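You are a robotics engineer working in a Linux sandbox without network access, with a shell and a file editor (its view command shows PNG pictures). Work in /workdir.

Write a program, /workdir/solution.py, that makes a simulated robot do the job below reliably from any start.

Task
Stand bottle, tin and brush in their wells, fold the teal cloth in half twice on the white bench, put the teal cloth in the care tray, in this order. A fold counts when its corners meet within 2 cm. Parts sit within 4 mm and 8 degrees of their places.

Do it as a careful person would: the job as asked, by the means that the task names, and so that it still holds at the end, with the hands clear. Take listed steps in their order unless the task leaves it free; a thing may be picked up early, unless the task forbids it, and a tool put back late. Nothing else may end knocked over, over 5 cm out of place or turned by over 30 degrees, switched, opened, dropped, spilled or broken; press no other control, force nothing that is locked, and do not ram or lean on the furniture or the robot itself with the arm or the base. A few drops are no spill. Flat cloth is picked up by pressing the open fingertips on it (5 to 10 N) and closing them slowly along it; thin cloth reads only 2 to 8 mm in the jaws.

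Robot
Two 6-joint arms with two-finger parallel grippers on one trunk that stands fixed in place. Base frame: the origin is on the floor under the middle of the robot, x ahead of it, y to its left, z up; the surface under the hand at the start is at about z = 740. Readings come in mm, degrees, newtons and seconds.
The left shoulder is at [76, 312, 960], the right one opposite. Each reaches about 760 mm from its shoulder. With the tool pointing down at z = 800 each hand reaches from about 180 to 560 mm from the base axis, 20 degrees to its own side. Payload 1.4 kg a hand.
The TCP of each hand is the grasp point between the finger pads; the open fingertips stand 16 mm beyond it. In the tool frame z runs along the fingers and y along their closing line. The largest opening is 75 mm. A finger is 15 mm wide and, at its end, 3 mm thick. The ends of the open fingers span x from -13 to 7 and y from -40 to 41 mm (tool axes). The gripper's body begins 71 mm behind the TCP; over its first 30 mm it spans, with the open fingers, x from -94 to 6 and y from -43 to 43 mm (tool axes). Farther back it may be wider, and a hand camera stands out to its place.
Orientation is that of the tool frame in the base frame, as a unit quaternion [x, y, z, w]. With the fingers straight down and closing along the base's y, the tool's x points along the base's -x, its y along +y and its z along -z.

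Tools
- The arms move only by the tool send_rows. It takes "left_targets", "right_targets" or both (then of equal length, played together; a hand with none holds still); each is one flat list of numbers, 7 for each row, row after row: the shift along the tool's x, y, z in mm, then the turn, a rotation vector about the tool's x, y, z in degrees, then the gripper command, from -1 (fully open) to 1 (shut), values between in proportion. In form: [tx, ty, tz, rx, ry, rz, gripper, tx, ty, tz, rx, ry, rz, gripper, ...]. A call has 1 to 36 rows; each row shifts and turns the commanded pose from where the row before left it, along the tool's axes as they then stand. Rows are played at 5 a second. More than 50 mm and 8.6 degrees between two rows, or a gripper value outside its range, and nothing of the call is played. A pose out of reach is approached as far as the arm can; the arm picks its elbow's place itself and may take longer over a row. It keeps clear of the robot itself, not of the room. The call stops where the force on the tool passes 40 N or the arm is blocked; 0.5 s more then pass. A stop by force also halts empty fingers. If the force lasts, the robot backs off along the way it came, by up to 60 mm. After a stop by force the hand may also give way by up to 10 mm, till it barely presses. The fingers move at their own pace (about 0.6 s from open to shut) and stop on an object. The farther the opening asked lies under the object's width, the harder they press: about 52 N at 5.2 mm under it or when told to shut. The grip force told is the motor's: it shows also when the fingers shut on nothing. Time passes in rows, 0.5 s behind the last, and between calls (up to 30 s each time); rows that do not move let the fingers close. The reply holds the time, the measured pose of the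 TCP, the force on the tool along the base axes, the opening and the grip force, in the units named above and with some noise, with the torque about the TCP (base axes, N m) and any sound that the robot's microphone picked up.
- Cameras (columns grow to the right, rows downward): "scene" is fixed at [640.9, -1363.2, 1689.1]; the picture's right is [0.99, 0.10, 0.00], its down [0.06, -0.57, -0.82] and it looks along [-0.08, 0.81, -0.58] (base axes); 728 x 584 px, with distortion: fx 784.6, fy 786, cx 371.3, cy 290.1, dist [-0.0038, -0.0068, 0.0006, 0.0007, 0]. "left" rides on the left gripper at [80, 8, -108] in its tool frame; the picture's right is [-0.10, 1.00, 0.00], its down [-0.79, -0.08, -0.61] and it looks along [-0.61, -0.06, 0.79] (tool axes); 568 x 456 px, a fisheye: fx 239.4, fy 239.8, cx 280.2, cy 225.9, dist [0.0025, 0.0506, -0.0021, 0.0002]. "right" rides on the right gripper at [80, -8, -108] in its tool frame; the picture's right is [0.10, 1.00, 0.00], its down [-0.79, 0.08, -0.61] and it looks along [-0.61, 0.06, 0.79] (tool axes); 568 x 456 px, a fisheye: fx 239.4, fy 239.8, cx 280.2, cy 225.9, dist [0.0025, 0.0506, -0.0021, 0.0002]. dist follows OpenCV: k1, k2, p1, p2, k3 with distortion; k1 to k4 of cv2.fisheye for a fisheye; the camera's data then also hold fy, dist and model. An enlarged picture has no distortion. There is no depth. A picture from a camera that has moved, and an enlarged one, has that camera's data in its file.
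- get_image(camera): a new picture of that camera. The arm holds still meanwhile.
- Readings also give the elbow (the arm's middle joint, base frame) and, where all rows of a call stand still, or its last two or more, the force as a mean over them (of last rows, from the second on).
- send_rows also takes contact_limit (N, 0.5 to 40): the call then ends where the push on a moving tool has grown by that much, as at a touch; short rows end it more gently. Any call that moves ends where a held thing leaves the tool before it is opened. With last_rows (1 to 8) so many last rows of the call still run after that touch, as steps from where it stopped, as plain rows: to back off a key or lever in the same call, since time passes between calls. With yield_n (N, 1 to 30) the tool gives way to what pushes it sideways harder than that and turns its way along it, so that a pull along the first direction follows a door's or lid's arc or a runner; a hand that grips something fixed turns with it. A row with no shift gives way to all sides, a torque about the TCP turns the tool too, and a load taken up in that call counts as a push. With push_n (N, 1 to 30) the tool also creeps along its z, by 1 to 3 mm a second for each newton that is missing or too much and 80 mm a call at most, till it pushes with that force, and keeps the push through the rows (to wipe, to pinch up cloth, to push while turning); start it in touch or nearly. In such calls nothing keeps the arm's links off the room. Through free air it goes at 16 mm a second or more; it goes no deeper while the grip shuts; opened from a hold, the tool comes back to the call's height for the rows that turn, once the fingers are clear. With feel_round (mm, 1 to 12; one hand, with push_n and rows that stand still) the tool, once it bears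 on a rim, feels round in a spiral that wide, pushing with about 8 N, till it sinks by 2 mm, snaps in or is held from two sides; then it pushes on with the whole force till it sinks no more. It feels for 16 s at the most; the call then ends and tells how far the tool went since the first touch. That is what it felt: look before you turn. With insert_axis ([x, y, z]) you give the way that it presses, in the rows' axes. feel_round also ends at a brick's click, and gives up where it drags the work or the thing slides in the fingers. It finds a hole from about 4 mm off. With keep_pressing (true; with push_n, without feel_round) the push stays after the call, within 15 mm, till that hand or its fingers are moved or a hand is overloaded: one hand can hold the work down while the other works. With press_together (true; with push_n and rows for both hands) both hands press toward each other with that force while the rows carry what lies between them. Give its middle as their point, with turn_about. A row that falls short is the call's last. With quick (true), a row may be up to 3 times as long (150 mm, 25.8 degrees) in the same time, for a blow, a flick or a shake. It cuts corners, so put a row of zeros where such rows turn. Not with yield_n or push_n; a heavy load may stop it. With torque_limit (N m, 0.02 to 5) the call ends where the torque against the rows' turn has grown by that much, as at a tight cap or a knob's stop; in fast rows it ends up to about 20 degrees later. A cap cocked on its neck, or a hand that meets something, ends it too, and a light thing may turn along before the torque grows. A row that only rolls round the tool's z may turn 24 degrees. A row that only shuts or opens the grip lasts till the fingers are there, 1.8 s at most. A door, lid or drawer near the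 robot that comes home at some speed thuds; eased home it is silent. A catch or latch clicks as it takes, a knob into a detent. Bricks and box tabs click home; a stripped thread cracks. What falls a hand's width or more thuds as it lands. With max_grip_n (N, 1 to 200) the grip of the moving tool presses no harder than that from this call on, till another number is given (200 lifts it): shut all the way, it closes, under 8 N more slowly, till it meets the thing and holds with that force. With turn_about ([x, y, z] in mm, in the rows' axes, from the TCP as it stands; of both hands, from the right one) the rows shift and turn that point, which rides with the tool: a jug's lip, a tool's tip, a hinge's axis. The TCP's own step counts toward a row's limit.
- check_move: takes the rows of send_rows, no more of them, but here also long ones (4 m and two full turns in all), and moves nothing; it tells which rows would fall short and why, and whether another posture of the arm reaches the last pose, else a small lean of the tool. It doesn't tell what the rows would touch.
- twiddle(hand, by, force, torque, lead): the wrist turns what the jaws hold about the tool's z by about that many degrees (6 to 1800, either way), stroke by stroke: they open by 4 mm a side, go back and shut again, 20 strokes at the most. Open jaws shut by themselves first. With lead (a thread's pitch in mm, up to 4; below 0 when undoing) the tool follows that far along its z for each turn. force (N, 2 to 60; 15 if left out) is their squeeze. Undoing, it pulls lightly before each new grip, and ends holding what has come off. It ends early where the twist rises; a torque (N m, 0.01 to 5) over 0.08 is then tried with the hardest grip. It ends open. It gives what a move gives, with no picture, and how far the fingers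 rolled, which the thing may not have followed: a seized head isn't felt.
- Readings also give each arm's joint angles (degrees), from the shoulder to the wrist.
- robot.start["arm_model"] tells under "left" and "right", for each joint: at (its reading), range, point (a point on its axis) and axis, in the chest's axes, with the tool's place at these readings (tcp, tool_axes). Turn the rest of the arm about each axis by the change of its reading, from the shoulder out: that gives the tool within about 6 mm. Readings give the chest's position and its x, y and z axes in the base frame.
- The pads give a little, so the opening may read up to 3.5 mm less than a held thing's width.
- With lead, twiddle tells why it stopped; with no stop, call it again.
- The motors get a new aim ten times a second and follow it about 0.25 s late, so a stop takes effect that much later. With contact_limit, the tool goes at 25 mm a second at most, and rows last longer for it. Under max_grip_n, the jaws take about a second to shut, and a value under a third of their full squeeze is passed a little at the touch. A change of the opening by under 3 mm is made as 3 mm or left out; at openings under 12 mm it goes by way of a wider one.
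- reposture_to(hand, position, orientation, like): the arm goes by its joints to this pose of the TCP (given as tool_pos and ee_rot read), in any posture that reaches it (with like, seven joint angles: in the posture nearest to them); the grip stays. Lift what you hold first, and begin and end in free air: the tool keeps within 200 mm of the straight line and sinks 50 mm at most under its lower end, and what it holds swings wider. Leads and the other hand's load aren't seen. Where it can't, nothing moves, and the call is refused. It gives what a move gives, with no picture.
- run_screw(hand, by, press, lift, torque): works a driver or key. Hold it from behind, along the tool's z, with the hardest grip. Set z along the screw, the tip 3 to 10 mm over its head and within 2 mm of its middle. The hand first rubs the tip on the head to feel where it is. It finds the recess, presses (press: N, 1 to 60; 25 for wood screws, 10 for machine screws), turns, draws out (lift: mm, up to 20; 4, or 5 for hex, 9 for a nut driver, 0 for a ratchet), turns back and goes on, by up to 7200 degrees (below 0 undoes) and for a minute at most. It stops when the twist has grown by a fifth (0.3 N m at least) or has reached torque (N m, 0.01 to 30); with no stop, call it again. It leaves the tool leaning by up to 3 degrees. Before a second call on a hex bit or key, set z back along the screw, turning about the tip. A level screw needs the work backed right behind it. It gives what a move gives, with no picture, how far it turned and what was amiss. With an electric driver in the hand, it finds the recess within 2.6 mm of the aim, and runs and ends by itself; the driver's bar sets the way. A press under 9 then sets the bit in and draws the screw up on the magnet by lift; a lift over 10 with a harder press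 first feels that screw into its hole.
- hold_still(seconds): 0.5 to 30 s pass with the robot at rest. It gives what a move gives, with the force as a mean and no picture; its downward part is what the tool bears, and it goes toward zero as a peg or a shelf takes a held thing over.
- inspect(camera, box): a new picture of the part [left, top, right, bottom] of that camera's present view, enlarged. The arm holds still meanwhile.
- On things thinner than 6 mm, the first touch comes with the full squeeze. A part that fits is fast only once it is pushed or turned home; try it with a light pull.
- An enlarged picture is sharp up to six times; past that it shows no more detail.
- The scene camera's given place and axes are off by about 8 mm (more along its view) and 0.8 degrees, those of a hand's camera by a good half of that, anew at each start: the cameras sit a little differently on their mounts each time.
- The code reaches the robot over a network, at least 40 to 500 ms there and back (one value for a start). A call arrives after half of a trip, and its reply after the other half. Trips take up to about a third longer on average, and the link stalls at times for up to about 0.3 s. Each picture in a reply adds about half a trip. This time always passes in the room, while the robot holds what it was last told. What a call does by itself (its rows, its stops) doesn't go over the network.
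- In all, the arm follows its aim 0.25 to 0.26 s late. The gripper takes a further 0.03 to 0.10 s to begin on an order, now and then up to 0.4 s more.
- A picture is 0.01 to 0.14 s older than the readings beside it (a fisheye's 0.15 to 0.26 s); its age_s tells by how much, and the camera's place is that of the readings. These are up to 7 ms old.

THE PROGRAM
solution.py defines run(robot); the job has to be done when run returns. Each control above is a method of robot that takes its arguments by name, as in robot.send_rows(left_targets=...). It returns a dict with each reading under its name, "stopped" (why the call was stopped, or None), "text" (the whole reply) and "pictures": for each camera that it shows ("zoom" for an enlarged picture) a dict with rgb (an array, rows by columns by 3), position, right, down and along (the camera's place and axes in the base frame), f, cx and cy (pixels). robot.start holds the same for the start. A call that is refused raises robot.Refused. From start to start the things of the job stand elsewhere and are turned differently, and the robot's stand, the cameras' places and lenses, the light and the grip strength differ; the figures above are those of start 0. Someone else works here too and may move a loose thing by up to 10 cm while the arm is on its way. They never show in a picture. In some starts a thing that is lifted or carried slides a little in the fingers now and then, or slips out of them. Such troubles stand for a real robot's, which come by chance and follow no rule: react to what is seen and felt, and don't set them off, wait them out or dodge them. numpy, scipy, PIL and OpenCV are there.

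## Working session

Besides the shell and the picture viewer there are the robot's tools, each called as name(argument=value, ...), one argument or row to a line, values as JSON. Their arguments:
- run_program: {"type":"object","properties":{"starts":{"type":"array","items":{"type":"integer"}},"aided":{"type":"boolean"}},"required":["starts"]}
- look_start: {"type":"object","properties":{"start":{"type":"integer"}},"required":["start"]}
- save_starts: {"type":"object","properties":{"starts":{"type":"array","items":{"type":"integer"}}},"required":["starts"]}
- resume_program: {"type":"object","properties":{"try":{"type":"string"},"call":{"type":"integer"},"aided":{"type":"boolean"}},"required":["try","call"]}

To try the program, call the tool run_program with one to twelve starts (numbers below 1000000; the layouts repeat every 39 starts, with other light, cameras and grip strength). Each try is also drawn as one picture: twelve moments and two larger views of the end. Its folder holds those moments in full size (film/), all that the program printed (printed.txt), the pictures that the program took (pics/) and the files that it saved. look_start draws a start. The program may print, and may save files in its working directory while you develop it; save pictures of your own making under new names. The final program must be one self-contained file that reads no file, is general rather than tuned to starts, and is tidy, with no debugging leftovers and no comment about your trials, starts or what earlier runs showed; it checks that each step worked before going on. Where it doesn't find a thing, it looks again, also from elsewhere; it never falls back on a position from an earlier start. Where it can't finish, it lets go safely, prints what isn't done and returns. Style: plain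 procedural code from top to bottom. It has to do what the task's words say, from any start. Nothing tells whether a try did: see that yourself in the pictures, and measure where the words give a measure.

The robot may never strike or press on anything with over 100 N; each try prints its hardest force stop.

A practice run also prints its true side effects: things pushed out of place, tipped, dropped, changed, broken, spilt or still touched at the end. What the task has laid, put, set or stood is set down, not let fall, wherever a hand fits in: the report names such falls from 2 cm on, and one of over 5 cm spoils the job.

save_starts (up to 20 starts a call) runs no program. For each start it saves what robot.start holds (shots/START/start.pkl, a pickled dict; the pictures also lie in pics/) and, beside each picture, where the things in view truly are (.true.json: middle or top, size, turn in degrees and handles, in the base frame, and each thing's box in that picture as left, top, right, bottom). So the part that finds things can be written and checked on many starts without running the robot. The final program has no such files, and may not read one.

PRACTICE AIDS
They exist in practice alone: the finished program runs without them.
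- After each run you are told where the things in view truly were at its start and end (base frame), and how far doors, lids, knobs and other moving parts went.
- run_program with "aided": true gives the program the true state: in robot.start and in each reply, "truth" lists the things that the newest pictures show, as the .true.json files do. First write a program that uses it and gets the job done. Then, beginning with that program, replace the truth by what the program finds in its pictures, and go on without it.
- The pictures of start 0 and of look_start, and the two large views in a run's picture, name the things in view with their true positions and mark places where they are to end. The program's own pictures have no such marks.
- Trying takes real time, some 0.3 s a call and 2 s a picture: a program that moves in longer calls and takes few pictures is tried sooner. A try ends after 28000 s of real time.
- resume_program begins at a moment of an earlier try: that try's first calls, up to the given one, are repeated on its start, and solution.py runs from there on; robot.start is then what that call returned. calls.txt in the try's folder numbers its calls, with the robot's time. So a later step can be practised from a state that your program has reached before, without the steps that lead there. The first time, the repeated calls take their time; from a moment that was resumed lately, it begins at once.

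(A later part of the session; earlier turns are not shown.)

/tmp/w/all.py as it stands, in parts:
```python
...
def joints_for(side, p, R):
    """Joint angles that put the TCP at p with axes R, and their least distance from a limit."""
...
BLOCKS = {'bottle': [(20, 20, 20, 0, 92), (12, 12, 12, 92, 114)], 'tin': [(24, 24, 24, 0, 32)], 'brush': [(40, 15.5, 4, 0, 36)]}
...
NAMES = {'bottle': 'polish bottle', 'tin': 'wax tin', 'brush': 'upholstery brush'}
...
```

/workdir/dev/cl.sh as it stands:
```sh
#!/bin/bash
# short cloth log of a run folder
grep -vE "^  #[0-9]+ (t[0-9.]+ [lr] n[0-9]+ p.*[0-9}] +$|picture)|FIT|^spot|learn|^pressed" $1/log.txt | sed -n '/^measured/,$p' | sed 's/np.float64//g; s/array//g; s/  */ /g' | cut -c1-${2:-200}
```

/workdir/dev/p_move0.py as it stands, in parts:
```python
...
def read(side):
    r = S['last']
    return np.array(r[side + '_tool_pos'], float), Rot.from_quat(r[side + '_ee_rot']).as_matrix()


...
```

```bash
cd /workdir && python3 dev/a23.py 035 | tr -d '\n' | sed 's/start/\nstart/g'; echo; for n in 1 26 29 7 38 24 5 6; do echo $n $(grep -h "^measured" runs/035_start$n/log.txt | tail -1); done; dev/cl.sh runs/035_start32 170 | head -50
```

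```text
start1 P(3.0,10.9,2.1),(2.8,12.2,2.0) F1 c0-c3[3,-3,13] c1-c2[-6,5,15] P(6.2,24.3,4.8) F2 [[8,0],[14,1],[15,-3]] max 17
start5 P(2.6,13.0,1.9),(3.1,6.5,2.2) F1 c0-c3[5,-1,11] c1-c2[-6,7,15] P(6.4,26.5,5.1) F2 [[9,1],[7,6],[8,-2]] max 15 p 20  P(3.3,38.7,2.9) END [[9,0],[13,1],[10,-5]] max 14 INTRAY [ -96.4 -105.5] [78.3 83.6] -5
start6 P(2.8,12.8,2.0),(3.0,8.7,2.1) F1 c0-c3[-4,-1,17] c1-c2[-5,8,16] P(6.0,29.2,4.8) F2 [[6,1],[5,1],[4,-4]] max 9 p 5 - P(3.5,51.6,3.4) END [[6,1],[6,0],[4,-5]] max 9 INTRAY [-100.6  -99.2] [72.3 97.8] 0
start7 ! in row 2 (left hand): the force on the tool passed its limi P(3.0,7.6,2.1),(2.9,9.9,2.1) F1 c0-c3[2,-3,15] c1-c2[-6,5,14] P(4.5,59.7,4.7) F2 [[8,0],[10,8],[12,-2]] max 14
start16 P(2.8,11.2,2.0),(3.1,9.8,2.2) F1 c0-c3[6,-5,13] c1-c2[-6,6,16] P(4.7,57.3,4.8) F2 [[10,-3],[-1,6],[1,-1]] max 17 p 0 0 P(4.0,19.5,3.0) END [[10,0],[3,1],[1,-4]] max 13 INTRAY [-91.8 -93.5] [84.9 94.6] -3
start18 P(2.7,13.3,2.0),(2.5,11.1,1.8) F1 c0-c3[3,-3,14] c1-c2[-4,5,14] P(6.1,28.6,4.9) F2 [[8,0],[6,5],[9,-3]] max 18 p 5 - P(3.4,49.8,3.2) END [[8,0],[9,1],[9,-5]] max 14 INTRAY [-108.2  -95. ] [66.1 96.1] -4
start24 P(2.9,7.0,2.0),(2.3,49.7,2.2) F1 c0-c3[-4,-1,17] c1-c2[-4,10,16] P(3.5,15.5,2.6) F1 c0-c3[-4,1,17] c1-c2[4,6,12] P(2.9,49.9,2.8) F1 c0-c3[-3,1,16] c1-c2[0,5,15] F1 c0-c3[-3,1,16] c1-c2[0,5,15] F1 c0-c3[-3,1,16] c1-c2[0,5,15]
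start26 P(2.5,11.8,1.8),(0.9,58.4,0.9) P(3.1,10.7,2.2),(2.0,23.4,1.6) F1 c0-c3[1,-4,15] c1-c2[0,14,2] P(4.7,57.9,4.8) F2 [[6,-1],[2,3],[-3,6]] max 16
start29 P(2.8,7.8,2.0),(3.2,6.3,2.2) F1 c0-c3[4,-4,14] c1-c2[-6,4,16] P(6.0,27.3,4.8) F2 [[9,-1],[1,12],[2,4]] max 16
start32 !left hand out of reach, approached as far as the arm can: row 11 (row 11: join !left hand out of reach, approached as far as the arm can: row 11 (row 11: join !left hand out of reach, approached as far as the arm can: row 11 (row 11: join !left hand out of reach, approached as far as the arm can: row 11 (row 11: join !left hand out of reach, approached as far as the arm can: row 11 (row 11: join !left hand out of reach, approached as far as the arm can: row 11 (row 11: join !left hand out of reach, approached as far as the arm can: row 16 (row 16: join !left hand out of reach, approached as far as the arm can: row 11 (row 11: join !left hand out of reach, approached as far as the arm can: row 11 (row 11: join
start36 P(2.8,10.5,2.0),(2.5,19.4,1.9) F1 c0-c3[4,-2,14] c1-c2[-4,4,15] P(5.8,35.5,4.9) F2 [[9,-1],[-1,9],[2,-1]] max 18 p 20  P(3.5,54.7,3.5) END [[9,-1],[5,3],[4,-4]] max 15 INTRAY [-102.7  -94.3] [71.4 90.8] -4
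start38 P(2.3,54.8,2.3),(2.3,55.1,2.3) F1 c0-c3[4,-3,13] c1-c2[-5,6,14] P(6.3,26.7,5.0) F2 [[9,-1],[5,10],[11,-2]] max 20
1 measured 1 [[320, 251], [323, 43], [494, 40], [493, 207]] [207.7 170.5 167.4 178.2]
26 measured 1 [[344, 284], [347, 81], [519, 86], [508, 261]] [202.9 171.6 175. 165.3]
29 measured 1 [[312, 283], [314, 79], [487, 85], [472, 258]] [204.1 173. 173.7 161.2]
7 measured 2 [[315, 301], [307, 90], [484, 89], [482, 260]] [210.7 176.9 171.7 172.4]
38 measured 1 [[325, 248], [320, 45], [492, 53], [483, 223]] [203.1 172.3 170.4 160.9]
24 measured 0 [[303, 318], [335, -46], [489, -36], [470, 312]] [366.1 154.4 349.8 167.7]
5 measured 1 [[318, 201], [325, 42], [496, 41], [483, 218]] [159.4 171. 178.2 166. ]
6 measured 1 [[306, 209], [316, 37], [486, 36], [472, 208]] [172.5 170.1 173.4 165.9]
measured 1 [[371, 301], [366, -36], [709, -41], [715, 285]] [338.5 342.9 327.4 343.9]
 TRUE [[396, 312, 763], [380, -17, 741], [722, -34, 741], [656, 269, 741]] top 768.0 open 0.83 d03 264 d12 342 d01 330 d23 310 d02 475 d13 397
work 296.68269495549123 [474.7 163.3 740. ] shift [ 0. 35.8 0. ]
measured 1 [[371, 301], [366, -36], [709, -41], [715, 285]] [338.5 342.8 327.4 344. ]
 TRUE [[396, 312, 763], [380, -17, 741], [722, -34, 741], [656, 269, 741]] top 768.0 open 0.83 d03 264 d12 342 d01 330 d23 310 d02 475 d13 397
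work 296.68269495549123 [474.7 163.3 740. ] shift [ 0. 35.8 0. ]
measured 1 [[371, 301], [366, -36], [709, -41], [715, 285]] [338.5 342.8 327.4 344.3]
 TRUE [[396, 312, 763], [380, -17, 741], [722, -34, 741], [656, 269, 741]] top 768.0 open 0.83 d03 264 d12 342 d01 330 d23 310 d02 475 d13 397
work 296.68269495549123 [474.7 163.3 740. ] shift [ 0. 35.8 0. ]
 TEXT ['left hand out of reach, approached as far as the arm can: row 11 (row 11: joint 4 at its end (1 is at the shoulder); short by 11.0 mm and 1.0 degrees)']
measured 1 [[371, 301], [366, -36], [709, -41], [715, 285]] [338.5 342.8 327.3 344. ]
 TRUE [[396, 312, 763], [380, -17, 741], [722, -34, 741], [656, 269, 741]] top 768.0 open 0.83 d03 264 d12 342 d01 330 d23 310 d02 475 d13 397
hover left 86 [10.8 12.9]
hover right 163 [2.8 5.2]
measured 1 [[371, 301], [366, -36], [709, -41], [715, 285]] [338.5 342.9 327.3 343.9]
 TRUE [[396, 312, 763], [380, -17, 741], [722, -34, 741], [656, 269, 741]] top 768.0 open 0.83 d03 264 d12 342 d01 330 d23 310 d02 475 d13 397
work 296.68269495549123 [474.7 163.3 740. ] shift [ 0. 35.9 0. ]
 TEXT ['left hand out of reach, approached as far as the arm can: row 11 (row 11: joint 4 at its end (1 is at the shoulder); short by 22.0 mm and 2.0 degrees)']
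measured 1 [[371, 301], [366, -36], [709, -41], [715, 285]] [338.5 342.9 327.3 343.9]
 TRUE [[396, 312, 763], [380, -17, 741], [722, -34, 741], [656, 269, 741]] top 768.0 open 0.83 d03 264 d12 342 d01 330 d23 310 d02 475 d13 397
work 296.68269495549123 [474.7 163.3 740. ] shift [ 0. 35.8 0. ]
 TEXT ['left hand out of reach, approached as far as the arm can: row 11 (row 11: joint 4 at its end (1 is at the shoulder); short by 11.0 mm and 1.0 degrees)']
measured 1 [[371, 301], [366, -36], [709, -41], [715, 285]] [338.5 343. 327.4 343.9]
 TRUE [[396, 312, 763], [380, -17, 741], [722, -34, 741], [656, 269, 741]] top 768.0 open 0.83 d03 264 d12 342 d01 330 d23 310 d02 475 d13 397
work 296.68269495549123 [474.7 163.3 740. ] shift [ 0. 35.8 0. ]
 TEXT ['left hand out of reach, approached as far as the arm can: row 11 (row 11: joint 4 at its end (1 is at the shoulder); short by 11.0 mm and 1.0 degrees)']
measured 1 [[371, 301], [366, -36], [709, -41], [714, 285]] [338.5 342.9 327.3 343.8]
 TRUE [[396, 312, 763], [380, -17, 741], [722, -34, 741], [656, 269, 741]] top 768.0 open 0.83 d03 264 d12 342 d01 330 d23 310 d02 475 d13 397
hover left 86 [11. 13.2]
hover right 163 [2.7 5.8]
measured 1 [[371, 301], [366, -36], [709, -41], [715, 285]] [338.4 343. 327.4 343.9]
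 TRUE [[396, 312, 763], [380, -17, 741], [722, -34, 741], [656, 269, 741]] top 768.0 open 0.83 d03 264 d12 342 d01 330 d23 310 d02 475 d13 397
work 296.68269495549123 [474.7 163.3 740. ] shift [ 0. 35.9 0. ]
 TEXT ['left hand out of reach, approached as far as the arm can: row 11 (row 11: joint 4 at its end (1 is at the shoulder); short by 11.0 mm and 1.0 degrees)']
measured 1 [[371, 302], [366, -36], [709, -41], [715, 285]] [338.5 342.8 327.2 344. ]
 TRUE [[396, 312, 763], [380, -17, 741], [722, -34, 741], [656, 269, 741]] top 768.0 open 0.83 d03 264 d12 342 d01 330 d23 310 d02 475 d13 397
work 296.68269495549123 [474.7 163.3 740. ] shift [ 0. 35.9 0. ]
 TEXT ['left hand out of reach, approached as far as the arm can: row 11 (row 11: joint 4 at its end (1 is at the shoulder); short by 22.0 mm and 2.0 degrees)']
measured 1 [[371, 301], [366, -36], [709, -41], [715, 285]] [338.2 342.9 326.9 344. ]
 TRUE [[396, 312, 763], [380, -17, 741], [722, -34, 741], [656, 269, 741]] top 768.0 open 0.83 d03 264 d12 342 d01 330 d23 310 d02 475 d13 397
work 296.68269495549123 [474.7 163.3 740. ] shift [ 0. 36. 0.]
measured 1 [[371, 301], [366, -36], [709, -41], [715, 285]] [338.5 342.8 327.3 343.9]
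 TRUE [[396, 312, 763], [380, -17, 741], [722, -34, 741], [656, 269, 741]] top 768.0 open 0.83 d03 264 d12 342 d01 330 d23 310 d02 475 d13 397
hover left 80 [10.5 12.5]
hover right 164 [2.6 5.5]
 TEXT ['left hand out of reach, approached as far as the arm can: row 16 (row 16: joint 4 at its end (1 is at the shoulder); short by 6.0 mm and 4.0 degrees)']
measured 1 [[371, 301], [366, -36], [709, -41], [715, 285]] [338.4 342.9 327.4 343.9]
 TRUE [[396, 312, 763], [380, -17, 741], [722, -34, 741], [656, 269, 741]] top 768.0 open 0.83 d03 264 d12 342 d01 330 d23 310 d02 475 d13 397
work 296.68269495549123 [474.7 163.3 740. ] shift [ 0. 35.9 0. ]
measured 1 [[371, 302], [366, -36], [709, -41], [715, 285]] [338.5 342.9 327.3 343.9]
```

View /workdir/runs/035_start32/sheet.png

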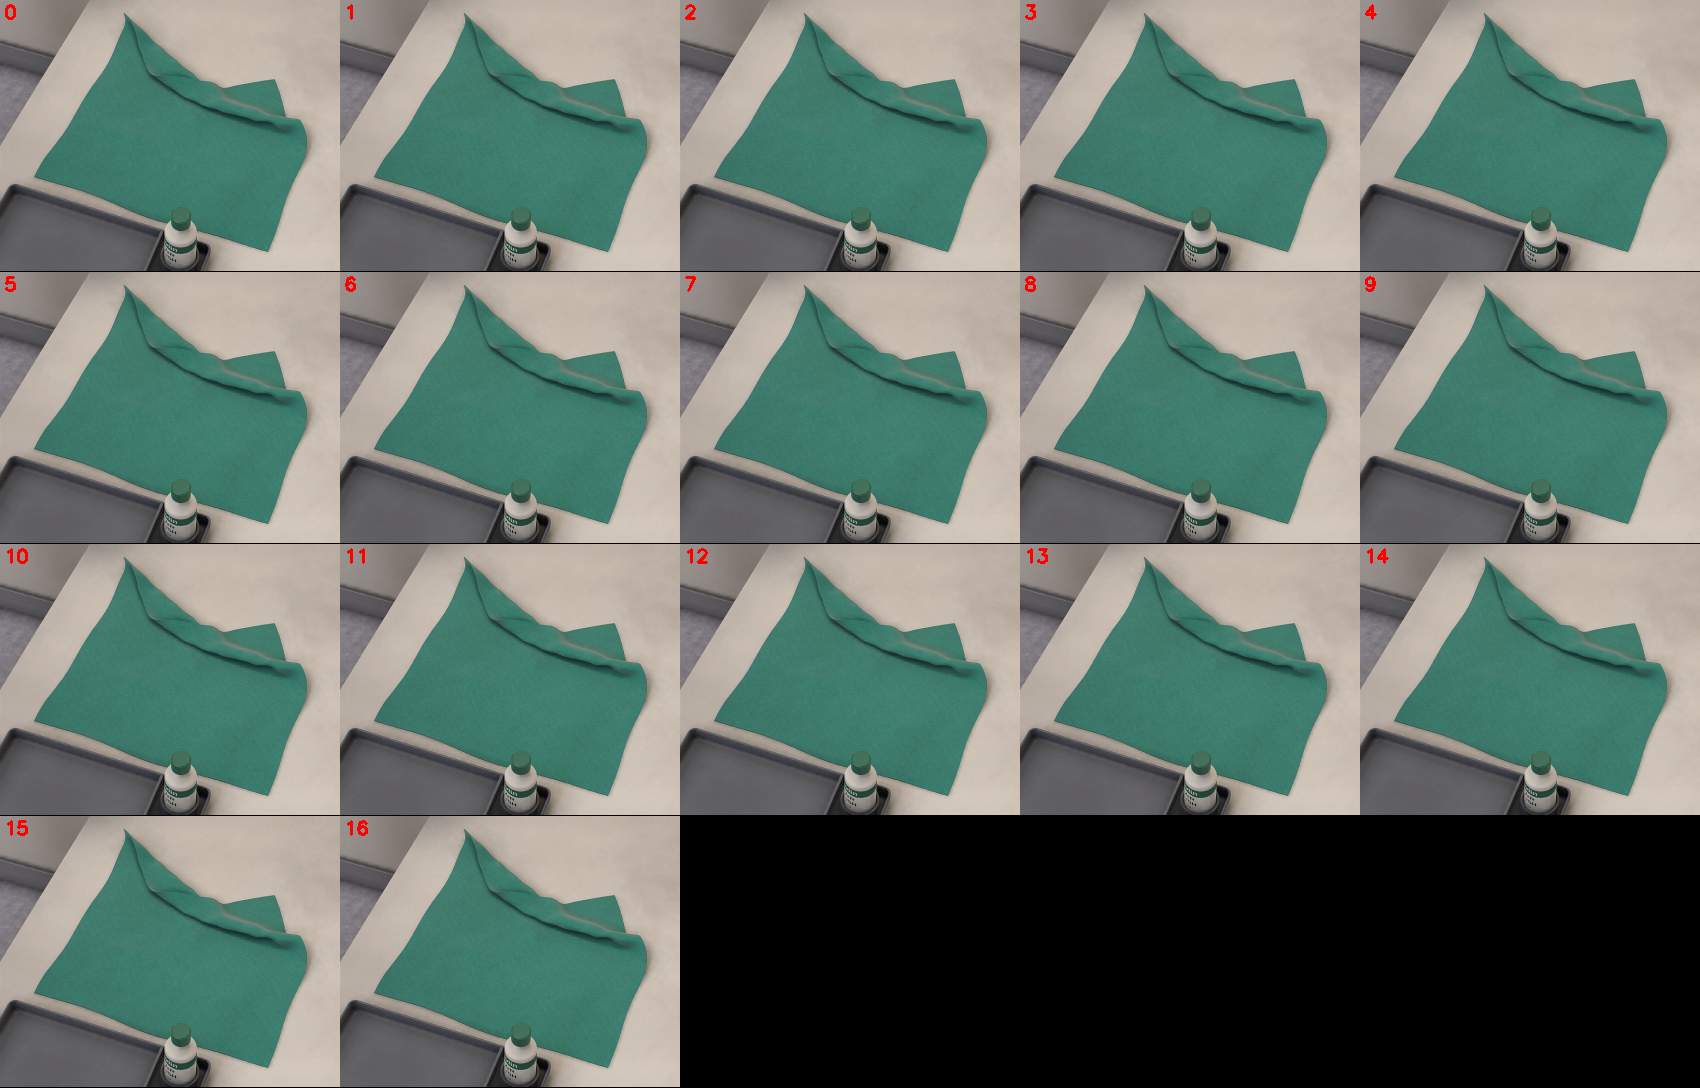

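```bash
cd /workdir && grep -nE "PLAN|DONE|stopped|TEXT|seated|short" runs/035_start32/log.txt | head -30 | cut -c1-200; python3 - <<'E'
import pickle,numpy as np
d=pickle.load(open('/workdir/runs/035_start32/dev.pkl','rb'))
last=None
for call,name,cam,tr in d['pics']:
    t=tr.get('teal cloth')
    if t and (last is None or np.abs(np.array(t['own_corners'])-last).max()>3):
        last=np.array(t['own_corners']); print(call,name,last.astype(int).tolist(),t['top_z'])
E
```

```text
67:PLAN bottle left 25.199002818042754 [497.7 369.1 740. ] [433.4  27.7 741.5]
101:PLAN bottle right 24.879152184145134 [434.4  27.3 741.5] [606.  -98.5 744. ]
137:short 3.9629702941800815 [ 1.   0.5 -0.9]
144:seated? [-0.1  0.3  0. ] -0.549814137829344 [ 0.2  0.4 -0.3]
145:DONE bottle 119.6
151:PLAN tin left 23.99887204434621 [689.9 371.9 739.7] [448.4  27.7 741.5]
185:PLAN tin right 23.484871571129 [449.9  26.1 741.5] [ 605.8 -156.5  744. ]
218:short 0.889721639448112 [0.9 0.6 0.9]
225:seated? [1.2 0.  0. ] 0.5101634469336886 [ 0.4  0.3 -0. ]
226:DONE tin 188.3
232:PLAN brush left 24.158922466821455 [447.9 479.5 739.7] [433.4  27.7 741.5]
266:PLAN brush right 10.21471267170136 [436.3  25.4 741.5] [ 605.5 -238.   744. ]
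299:short -0.6975830531209795 [ 2.7 -1.3 -0.7]
310:seated? [ 2.2 -3.2  0. ] 0.5269520685997122 [ 0.8  1.2 -0.9]
311:DONE brush 259.8
367:     TEXT ['left hand out of reach, approached as far as the arm can: row 11 (row 11: joint 4 at its end (1 is at the shoulder); short by 11.0 mm and 1.0 degrees)']
401:     TEXT ['left hand out of reach, approached as far as the arm can: row 11 (row 11: joint 4 at its end (1 is at the shoulder); short by 22.0 mm and 2.0 degrees)']
419:     TEXT ['left hand out of reach, approached as far as the arm can: row 11 (row 11: joint 4 at its end (1 is at the shoulder); short by 11.0 mm and 1.0 degrees)']
437:     TEXT ['left hand out of reach, approached as far as the arm can: row 11 (row 11: joint 4 at its end (1 is at the shoulder); short by 11.0 mm and 1.0 degrees)']
471:     TEXT ['left hand out of reach, approached as far as the arm can: row 11 (row 11: joint 4 at its end (1 is at the shoulder); short by 11.0 mm and 1.0 degrees)']
489:     TEXT ['left hand out of reach, approached as far as the arm can: row 11 (row 11: joint 4 at its end (1 is at the shoulder); short by 22.0 mm and 2.0 degrees)']
523:     TEXT ['left hand out of reach, approached as far as the arm can: row 16 (row 16: joint 4 at its end (1 is at the shoulder); short by 6.0 mm and 4.0 degrees)']
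558:     TEXT ['left hand out of reach, approached as far as the arm can: row 11 (row 11: joint 4 at its end (1 is at the shoulder); short by 11.0 mm and 1.0 degrees)']
576:     TEXT ['left hand out of reach, approached as far as the arm can: row 11 (row 11: joint 4 at its end (1 is at the shoulder); short by 11.0 mm and 1.0 degrees)']
1 scene [[365, 313, 741], [367, -31, 741], [708, -36, 741], [707, 308, 741]] 742.0
132 left [[370, 298, 764], [366, -31, 741], [708, -35, 741], [631, 265, 741]] 768.0
```

View /workdir/runs/035_start7/sheet.png

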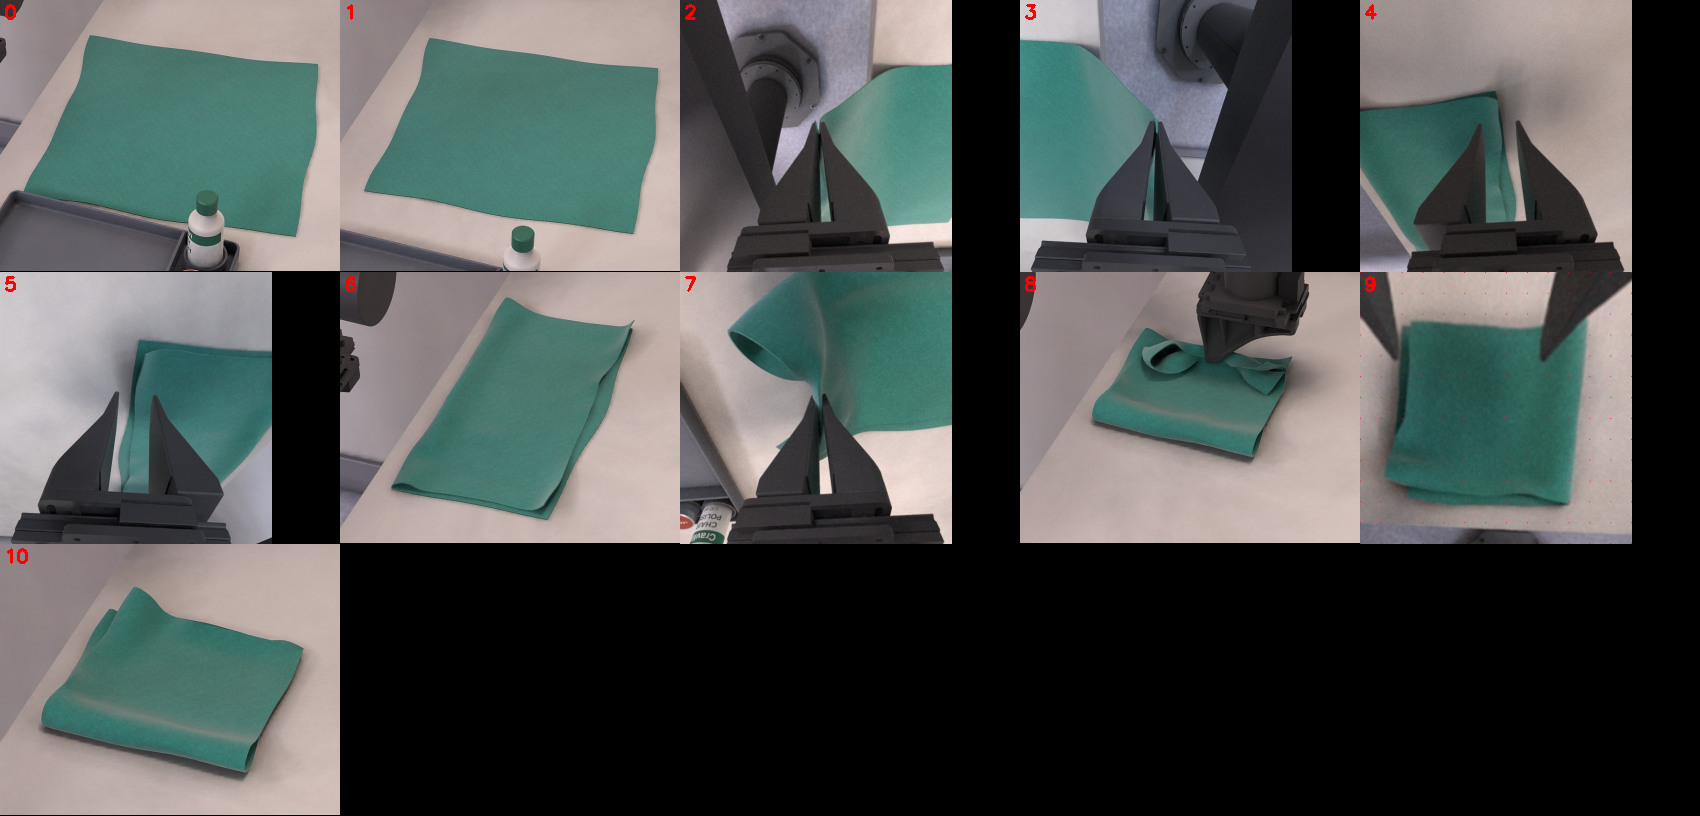

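```bash
cd /workdir && sed -n 151,184p runs/035_start32/log.txt | cut -c1-190; grep -B6 -A6 "stopped" runs/035_start7/log.txt | cut -c1-220 | head -30
```

```text
PLAN tin left 23.99887204434621 [689.9 371.9 739.7] [448.4  27.7 741.5]
  #112 t127.8 l n1 p[251.  298.2 996.2] d[ 0.  -1.2 -2.7] dR[-0.1 -0.2  0.1] F[ 0.7 -0.7 -0.3] w74.5 g0.0  
  #113 t131.4 l n15 p[647.8 367.  914.7] d[-4.2 -0.7 -0.1] dR[-0.1  0.4 -0.1] F[-1.7 -0.6  0.1] w74.5 g0.1  
  #114 t132.2 l n1 p[647.7 367.  914.8] d[-3.1 -0.5  0. ] dR[-0.   0.1 -0.1] F[-1.2 -0.4  1. ] w74.5 g0.0  
  #115 picture left 
  #116 picture left zoom
  FIT free tin [0.9] foot [695.1 374.8 745.6] tilt [-0.5 -0.4]  true [687.0, 378.0, 756.0] tilt 0 err [ 8.  -3.3  5.6]
  #117 t133.7 l n3 p[658.3 370.4 815. ] d[1.3 0.  2.3] dR[ 0.1 -0.3 -0. ] F[ 3.  -0.6  1.9] w74.5 g0.0  
  #118 t134.5 l n1 p[658.2 370.2 815.2] d[ 0.8 -0.2  1.9] dR[ 0.1 -0.2 -0. ] F[0.9 0.1 0.4] w74.5 g0.0  
  #119 picture left 
  #120 picture left zoom
  FIT free tin [0.92] foot [694.2 374.5 745.4] tilt [-0.4 -0.3]  true [687.0, 378.0, 756.0] tilt 0 err [ 7.1 -3.6  5.4]
  #121 t136.0 l n3 p[676.1 372.5 788.9] d[-1.1 -0.2  0.4] dR[ 0.2 -0.1 -0.1] F[-6.3 -1.3  1.1] w74.5 g0.0  
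  #122 t137.0 l n2 p[689.5 374.8 784.9] d[1.4 1.  3.9] dR[ 0.2 -0.5 -0.1] F[-8.  -1.8  2.4] w74.5 g0.1  
  #123 picture left zoom
  FIT free tin [0.94] foot [698.2 375.7 745.3] tilt [-0.4 -0.3]  true [687.0, 378.0, 756.0] tilt 0 err [11.1 -2.4  5.3]
  #124 t137.9 l n1 p[690.2 375.1 777.3] d[-0.1  1.1  0.3] dR[-0.  -0.1  0.1] F[1.6 0.  2.3] w74.5 g0.0  
  #125 t138.7 l n1 p[690.8 374.8 776.6] d[-1.   0.9 -3. ] dR[-0.1  0.1  0.2] F[10.3  1.6 -2.4] w74.5 g0.0  
  #126 t140.2 l n1 p[690.7 374.8 776.9] d[-1.   0.9 -2.7] dR[-0.1 -0.1  0.2] F[-2.  -1.   0.9] w46.7 g54.4  
  #127 t141.2 l n2 p[686.4 374.9 777.4] d[ -5.2   0.  -15.3] dR[-0.1  1.5  0.1] F[-3.  -0.7 -0.7] w46.7 g54.0  
  #128 t142.2 l n2 p[686.9 375.1 792.7] d[ -4.5   0.2 -12.6] dR[-0.2  1.2  0.1] F[14.2  1.3 -2.5] w46.2 g53.1  
  #129 picture left zoom
  FIT held tin [0.84, 0.84] foot [697.9 377.3 761.2] tilt [ 0.4 -0. ] change [ 4.4  0.6 -0.1] [-0.1 -0.1  0.4] true [683.0, 380.0, 770.0] tilt 1 err [15.1 -2.7  7.2]
  #130 t148.2 l n26 p[437.1  36.3 798.1] d[-1.9  3.1 -6.1] dR[0.5 0.9 0.1] F[ 0.7 -0.4 -1.4] w46.2 g53.2  
  #131 t149.0 l n1 p[438.9  33.2 797.3] d[-1.3  2.7 -1.1] dR[-0.   0.4 -0. ] F[ 1.9 -0.2  1.1] w46.2 g52.2  
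  #132 picture left 
  #133 picture left zoom
  FIT held tin [1.0, 1.0] foot [450.2  26.5 766. ] tilt [-0.8  0.8] change [ 1.3 -0.  -0. ] [-0.2 -0.3  0.3] true [447.0, 34.0, 781.0] tilt 1 err [ 3.  -7.3  1. ]
  #134 t150.6 l n3 p[436.3  34.6 781.1] d[-2.7  3.4 -2.9] dR[0.1 0.7 0.3] F[0.4 0.8 0.6] w46.2 g52.5  
  #135 t151.3 l n1 p[436.6  33.9 776.2] d[-3.7  3.4 -3.7] dR[0.4 0.8 0.1] F[ 1.3  0.3 -1. ] w46.2 g52.9  
  #136 t152.3 l n2 p[438.8  32.4 772.7] d[-1.5  1.9 -1.3] dR[0.  0.3 0.2] F[-0.8  1.4  1.3] w46.2 g52.9  
  #137 t153.1 l n1 p[439.1  32.  772.6] d[ 0.3 -0.4  1.4] dR[-0.1 -0.1  0.1] F[0.2 0.4 1.2] w46.2 g52.5  
  #138 t154.1 l n2 p[439.8  32.3 772.8] d[ 1.  -0.1  1.6] dR[-0.2 -0.1  0.1] F[-0.2  0.1  0.5] w62.3 g0.0  
  #139 t155.5 l n4 p[414.9  49.4 800.2] d[ 0.8 -0.8 -5. ] dR[ 0.1 -0.1 -0.1] F[ 4.7 -2.4 -3.5] w62.3 g0.1  
  FIT free tin [0.96] foot [633.9 417.1 742.6] tilt [ 0.1 -0.1]  true [633.0, 413.0, 756.0] tilt 0 err [0.9 4.1 2.6]
  #121 t145.1 l n3 p[627.1 415.8 802.9] d[-4.2  2.1 -3.1] dR[0.1 0.5 0.4] F[-11.3  -3.3  -0.7] w75.0 g0.1  
  #122 t146.3 l n3 p[631.9 416.5 779.5] d[-2.5  2.2 -3.2] dR[ 0.4 -0.1  0.4] F[-11.4  -2.4  -0.8] w75.0 g0.1  
  #123 picture left zoom
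  FIT free tin [0.99] foot [642.1 418.6 744.1] tilt [-0.2 -0.1]  true [633.0, 413.0, 756.0] tilt 0 err [9.1 5.6 4.1]
  #124 t147.5 l n1 p[643.2 418.  792.8] d[ 2.8  2.3 10.1] dR[ 0.8 -1.5  0.1] F[-12.6  -2.2   0.5] w75.0 g0.1  
  #125 t149.3 l n2 p[618.  413.6 755.7] d[-18.   -1.5 -19.9] dR[-0.2  3.6 -0.1] F[11.3  2.  -0.4] w75.0 g0.0  stopped in row 2 (left hand): the force on the tool passed its limit at 40 N (the readings are from after the 
  #126 t150.9 l n1 p[626. 415. 769.] d[ 7.8  1.2 14.8] dR[ 0.4 -2.3  0. ] F[-5.  -0.2  0.5] w43.7 g60.0  
  #127 picture left zoom
  #128 picture left zoom
  FIT held tin [0.13, 1.0] foot [647.7 419.7 741.2] tilt [0.2 0.3] change [ -3.7  -0.4 -17.1] [-0.9  2.7  0.3] true [633.0, 413.0, 756.0] tilt 0 err [14.7  6.8  1.2]
  #129 t153.3 l n5 p[625.6 414.4 788.3] d[-0.  -0.5  1.6] dR[-0.  -0.4 -0.1] F[ 2.5  0.3 -2. ] w43.7 g59.4  
  #130 picture left zoom
```

```bash
cd /workdir && cat dev/lib.py; sed -n 128,132p runs/035_start32/calls.txt | cut -c1-300; python3 - <<'E'
exec(open('/workdir/dev/lib.py').read())
import pickle,glob
for n in [1, 26, 29, 7, 24, 5, 6, 16, 18, 32, 36, 38]:
    d=pickle.load(open(f'/workdir/runs/035_start{n}/dev.pkl','rb'))
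    out=[]
    for call,name,cam,tr in d['pics']:
        if name!='scene' and cam.get('tag',[''])[0]=='held':
            q=joints_for(name,*cam['reading'])[0]
            k,nm,pose=cam['tag']; t=tr.get(NAMES[nm])
            h=BLOCKS[nm][-1][4]/2
            out.append(f"{nm[:2]}{name[0]} e{q[2]:.0f} p{180-q[1]-q[2]-q[3]:.0f} z{t['centre'][2]-h-740:.0f}/{pose[0][2]-740:.0f}" if t else '')
    print(n,' | '.join(o for o in out if ('l e' in o)))
E
```

```text
import glob,os,json
_cwd=os.getcwd(); os.makedirs('/tmp/w',exist_ok=True); _src=''.join(open(f).read() for f in sorted(glob.glob('/workdir/src/[a-y]_*.py'))); os.chdir('/tmp/w'); open('/tmp/w/all.py','w').write(_src); exec(compile(_src,'/tmp/w/all.py','exec')); os.chdir(_cwd)
np.set_printoptions(suppress=True,precision=1,linewidth=200)
def load_run(d):
    D=pickle.load(open(d+'/dev.pkl','rb')); files=sorted(f for f in glob.glob(d+'/pics/*.png') if not os.path.basename(f).startswith('000'))
    out=[]
    for (n,name,cam,tr),f in zip(D['pics'],files):
        cam=dict(cam); cam['rgb']=cv2.imread(f)[:,:,::-1].copy(); cam['n']=n; cam['name']=name; cam['truth']=tr; cam['file']=f
        if 'model' not in cam and name!='scene' and 'white' not in cam: cam['white']=white_of([c for c in out if c['name']==name and 'model' in c][-1])
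        out.append(cam)
    return out,D['S']
def show(ims,cols=3,w=500,name='/workdir/dev/last.png'):
    DEV['snaps']=ims; sheet(cols,w,name)
def dots(im,uv,col=(255,0,0),r=1.0):
    for u,v in np.asarray(uv).reshape(-1,2):
        if abs(u)<1e4 and abs(v)<1e4: cv2.circle(im,(int(u*16),int(v*16)),int(r*16),col,-1,16,4)
    return im
128 142.2 s send_rows
129 142.2 s inspect
130 148.2 s send_rows
131 149.0 s send_rows
132 149.1 s get_image
1 bol e144 p17 z16/16 | bol e86 p17 z17/20 | til e125 p17 z19/21 | til e89 p17 z17/21 | brl e142 p15 z17/18 | brl e37 p17 z15/21
26 bol e48 p38 z20/22 | bol e85 p38 z22/23 | til e100 p19 z19/22 | til e47 p19 z16/17 | brl e62 p10 z16/18 | brl e58 p13 z21/22
29 bol e51 p27 z20/22 | bol e100 p28 z20/22 | til e109 p13 z18/19 | til e80 p14 z17/20 | brl e86 p5 z20/21 | brl e78 p10 z16/19
7 bol e96 p22 z19/20 | bol e85 p22 z14/18 | til e38 p26 z0/1 | til e37 p26 z17/20 | til e72 p26 z17/21 | brl e132 p23 z17/17 | brl e51 p21 z17/22
24 bol e126 p17 z17/18 | bol e88 p17 z13/14 | til e135 p17 z18/19 | til e84 p18 z20/21 | brl e83 p8 z19/21 | brl e91 p14 z21/22
5 bol e47 p34 z24/23 | bol e80 p35 z20/21 | til e117 p20 z21/20 | til e53 p21 z18/19 | brl e128 p9 z18/16 | brl e74 p16 z19/19
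6 bol e61 p14 z16/19 | bol e89 p14 z20/22 | til e54 p39 z15/18 | til e127 p41 z27/28 | brl e120 p1 z15/16 | brl e91 p10 z20/21
16 bol e63 p20 z22/23 | bol e56 p21 z18/22 | til e56 p31 z22/23 | til e110 p31 z20/21 | brl e95 p5 z21/20 | brl e77 p8 z20/21
18 bol e40 p30 z16/18 | bol e76 p30 z20/22 | til e138 p16 z19/19 | til e48 p17 z19/21 | brl e121 p3 z20/21 | brl e80 p11 z21/22
32 bol e75 p7 z15/18 | bol e69 p7 z19/22 | til e41 p37 z14/21 | til e116 p38 z25/26 | brl e84 p7 z17/20 | brl e71 p4 z17/21
36 bol e44 p60 z16/19 | bol e115 p61 z26/27 | til e99 p12 z19/19 | til e71 p13 z21/21 | brl e124 p-1 z20/18 | brl e68 p8 z20/20
38 bol e125 p17 z17/18 | bol e91 p17 z18/20 | til e47 p47 z14/16 | til e132 p49 z25/27 | brl e79 p17 z19/18 | brl e54 p15 z15/19
```

```bash
cd /workdir && sed -n 326,372p runs/035_start32/log.txt | cut -c1-170 | grep -v TRUE
```

```text
  #243 t272.0 l n1 p[543.6 252.8 760.2] d[ 0.7  3.5 -1.3] dR[0.3 0.1 0.2] F[ 0.5 -0.5  2.4] w49.9 g0.1  
  #244 t274.0 l n7 p[543.5 252.8 760.4] d[ 0.6  3.5 -1.1] dR[0.2 0.1 0.3] F[-1.8  1.1  6.2] w49.9 g0.0 {'push_n': 5} 
  #245 t275.4 l n4 p[542.6 260.  763.1] d[ -0.8 -37.8   2.7] dR[-5.3  0.1 -0.5] F[ 9.4 -8.2  6.2] w49.5 g0.0 {'push_n': 5} 
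  #246 t276.6 l n3 p[542.3 291.2 761.6] d[ -0.6  30.2 -25.2] dR[4.3 0.4 0.8] F[-9.6 -0.1 -0.5] w49.9 g0.1  
  #247 t277.6 l n2 p[542.2 291.5 772.9] d[ 0.2  0.3 -0.7] dR[ 0.  -0.  -0.2] F[-0.8 -0.9 -1. ] w49.9 g0.0  
  #248 t278.8 l n3 p[548.  293.  819.6] d[1.  1.5 2.7] dR[ 0.4 -0.3  0. ] F[10.4 -0.8 -0.8] w49.9 g0.1  
  #249 t281.6 l n11 p[324.4 299.9 996.8] d[ 4.   0.1 -4.1] dR[ 0.9 -2.2 -0.2] F[ 4.5 -1.   1.1] w49.9 g0.0  
  #250 picture scene 
  #251 picture scene zoom
measured 1 [[371, 301], [366, -36], [709, -41], [715, 285]] [338.5 342.8 327.4 344. ]
work 296.68269495549123 [474.7 163.3 740. ] shift [ 0.  35.8  0. ]
  #252 t285.6 l n13 p[539.4 254.5 808.6] d[-3.5  2.   5.3] dR[ 0.5 -0.1 -0.2] F[-9.1  1.2  0.9] w49.9 g0.0  
  #253 t286.4 l n1 p[539.4 254.7 808.9] d[-2.4  1.6  4. ] dR[ 0.3 -0.1 -0.2] F[-0.6  0.8  0. ] w49.9 g0.0  
  #254 t287.6 l n3 p[542.7 253.8 769.2] d[-0.7  1.3  6.9] dR[ 0.4 -0.4 -0.2] F[0.2 0.6 0.6] w49.9 g0.1  
  #255 t288.4 l n1 p[544.1 253.8 761.9] d[-0.2  2.4  5.7] dR[ 0.6  0.  -0.1] F[ 0.3 -0.1  0.4] w49.9 g0.2  
  #256 t289.1 l n1 p[543.4 253.3 760.5] d[-0.5  3.   4. ] dR[ 0.6 -0.  -0.1] F[-0.4 -0.3  0.9] w49.9 g0.1  
  #257 t289.9 l n1 p[543.2 252.8 760.8] d[-0.8  3.2  2.9] dR[ 0.6  0.1 -0.3] F[-2.1  0.   0.3] w49.9 g0.1  
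  #258 t291.9 l n7 p[544.5 252.8 760.5] d[0.4 3.2 2.4] dR[ 0.6 -0.2 -0.2] F[-3.   0.5  4.5] w49.9 g0.0 {'push_n': 5} 
  #259 t293.6 l n4 p[543.7 259.5 763.2] d[ -0.7 -38.3   2.8] dR[-5.6  0.3 -0.3] F[ 2.7 -7.1  6.4] w49.5 g0.1 {'push_n': 5} 
  #260 t294.8 l n3 p[541.9 291.1 761.5] d[ -2.1  30.6 -25.3] dR[4.6 0.6 0.9] F[-3.6 -0.5 -0.1] w49.9 g0.1  
  #261 t295.7 l n2 p[541.6 291.6 772.6] d[ 0.   0.5 -0.8] dR[ 0.   0.1 -0.3] F[-0.9  0.4 -1.2] w49.9 g0.1  
  #262 t296.9 l n3 p[545.7 293.1 816.5] d[-0.7  1.5 -0.3] dR[ 0.4 -0.2 -0.1] F[-12.2  -0.8  -1.4] w49.9 g0.1  
  #263 t299.7 l n11 p[319.  299.3 997.6] d[-1.3 -0.5 -2.6] dR[ 0.8 -0.7 -0.3] F[ 3.8 -0.8  1.4] w49.9 g0.2  
  #264 picture scene 
  #265 picture scene zoom
measured 1 [[371, 301], [366, -36], [709, -41], [715, 285]] [338.5 342.8 327.4 344.3]
work 296.68269495549123 [474.7 163.3 740. ] shift [ 0.  35.8  0. ]
  #266 t303.7 l n13 p[542.3 256.1 810.7] d[-0.4  3.5  7.1] dR[ 0.6 -0.7 -0.1] F[-2.3 -0.1  0. ] w49.9 g0.0  
  #267 t304.5 l n1 p[542.4 256.4 811. ] d[-0.2  2.7  5.3] dR[ 0.4 -0.5 -0.1] F[-3.5  0.6  0.9] w49.9 g0.0  
  #268 t305.7 l n3 p[544.9 255.8 768.4] d[1.5 3.2 6. ] dR[ 0.4 -0.5 -0. ] F[ 1.1 -0.5 -0.7] w49.9 g0.1  
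  #269 t306.5 l n1 p[544.5 254.2 763.3] d[2.3 4.4 6.1] dR[ 0.8 -0.5 -0.1] F[-2.2  0.3  1.3] w49.9 g0.0  
  #270 t307.3 l n1 p[544.3 252.4 762.8] d[3.  4.  6.4] dR[ 0.6 -0.7 -0.3] F[-1.8  0.7  0.5] w49.9 g0.1  
  #271 t308.3 l n1 p[542.6 253.  760.4] d[2.  4.5 4.6] dR[ 0.7 -0.7 -0.4] F[-13.2   0.6   2. ] w49.9 g0.0  
  #272 t310.2 l n7 p[543.1 252.3 760.6] d[2.5 3.8 4.7] dR[ 0.6 -0.8 -0.5] F[-4.9  0.8  5.6] w49.9 g0.1 {'push_n': 5} 
  #273 t311.6 l n4 p[542.6 259.4 762.7] d[ -0.5 -37.9   2.3] dR[-5.3  0.5  0.2] F[-1.4 -6.7  9. ] w49.5 g0.0 {'push_n': 5} 
  #274 t312.8 l n3 p[543.  292.3 762.6] d[  0.1  31.8 -24. ] dR[4.3 0.1 1. ] F[ 0.8 -0.4 -1.6] w49.9 g0.1  
  #275 t313.9 l n2 p[540.7 292.3 770.4] d[-2.1  0.  -4. ] dR[ 0.1  0.5 -0.2] F[-9.4 -0.6  0.6] w49.9 g0.1  
  #276 t315.1 l n3 p[545.  294.7 815.7] d[-0.5  2.3 -1. ] dR[ 0.5  0.2 -0.3] F[-7.6  0.4 -0.8] w49.9 g0.0  
  #277 t317.9 l n11 p[334.8 301.2 994.3] d[14.3  1.3 -6.9] dR[ 0.8 -2.2 -0.3] F[-0.7  0.3 -3.1] w49.9 g0.0  
     TEXT ['left hand out of reach, approached as far as the arm can: row 11 (row 11: joint 4 at its end (1 is at the shoulder); short by 11.0 mm and 1.0 degrees)']
  #278 picture scene 
  #279 picture scene zoom
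measured 1 [[371, 301], [366, -36], [709, -41], [715, 285]] [338.5 342.8 327.3 344. ]
  #280 t319.2 l n1 p[327.4 301.2 994.8] d[ 2.8  0.9 -3.5] dR[ 0.4  0.2 -0.3] F[-5.1 -1.5 -2.8] w75.0 g0.1  
```

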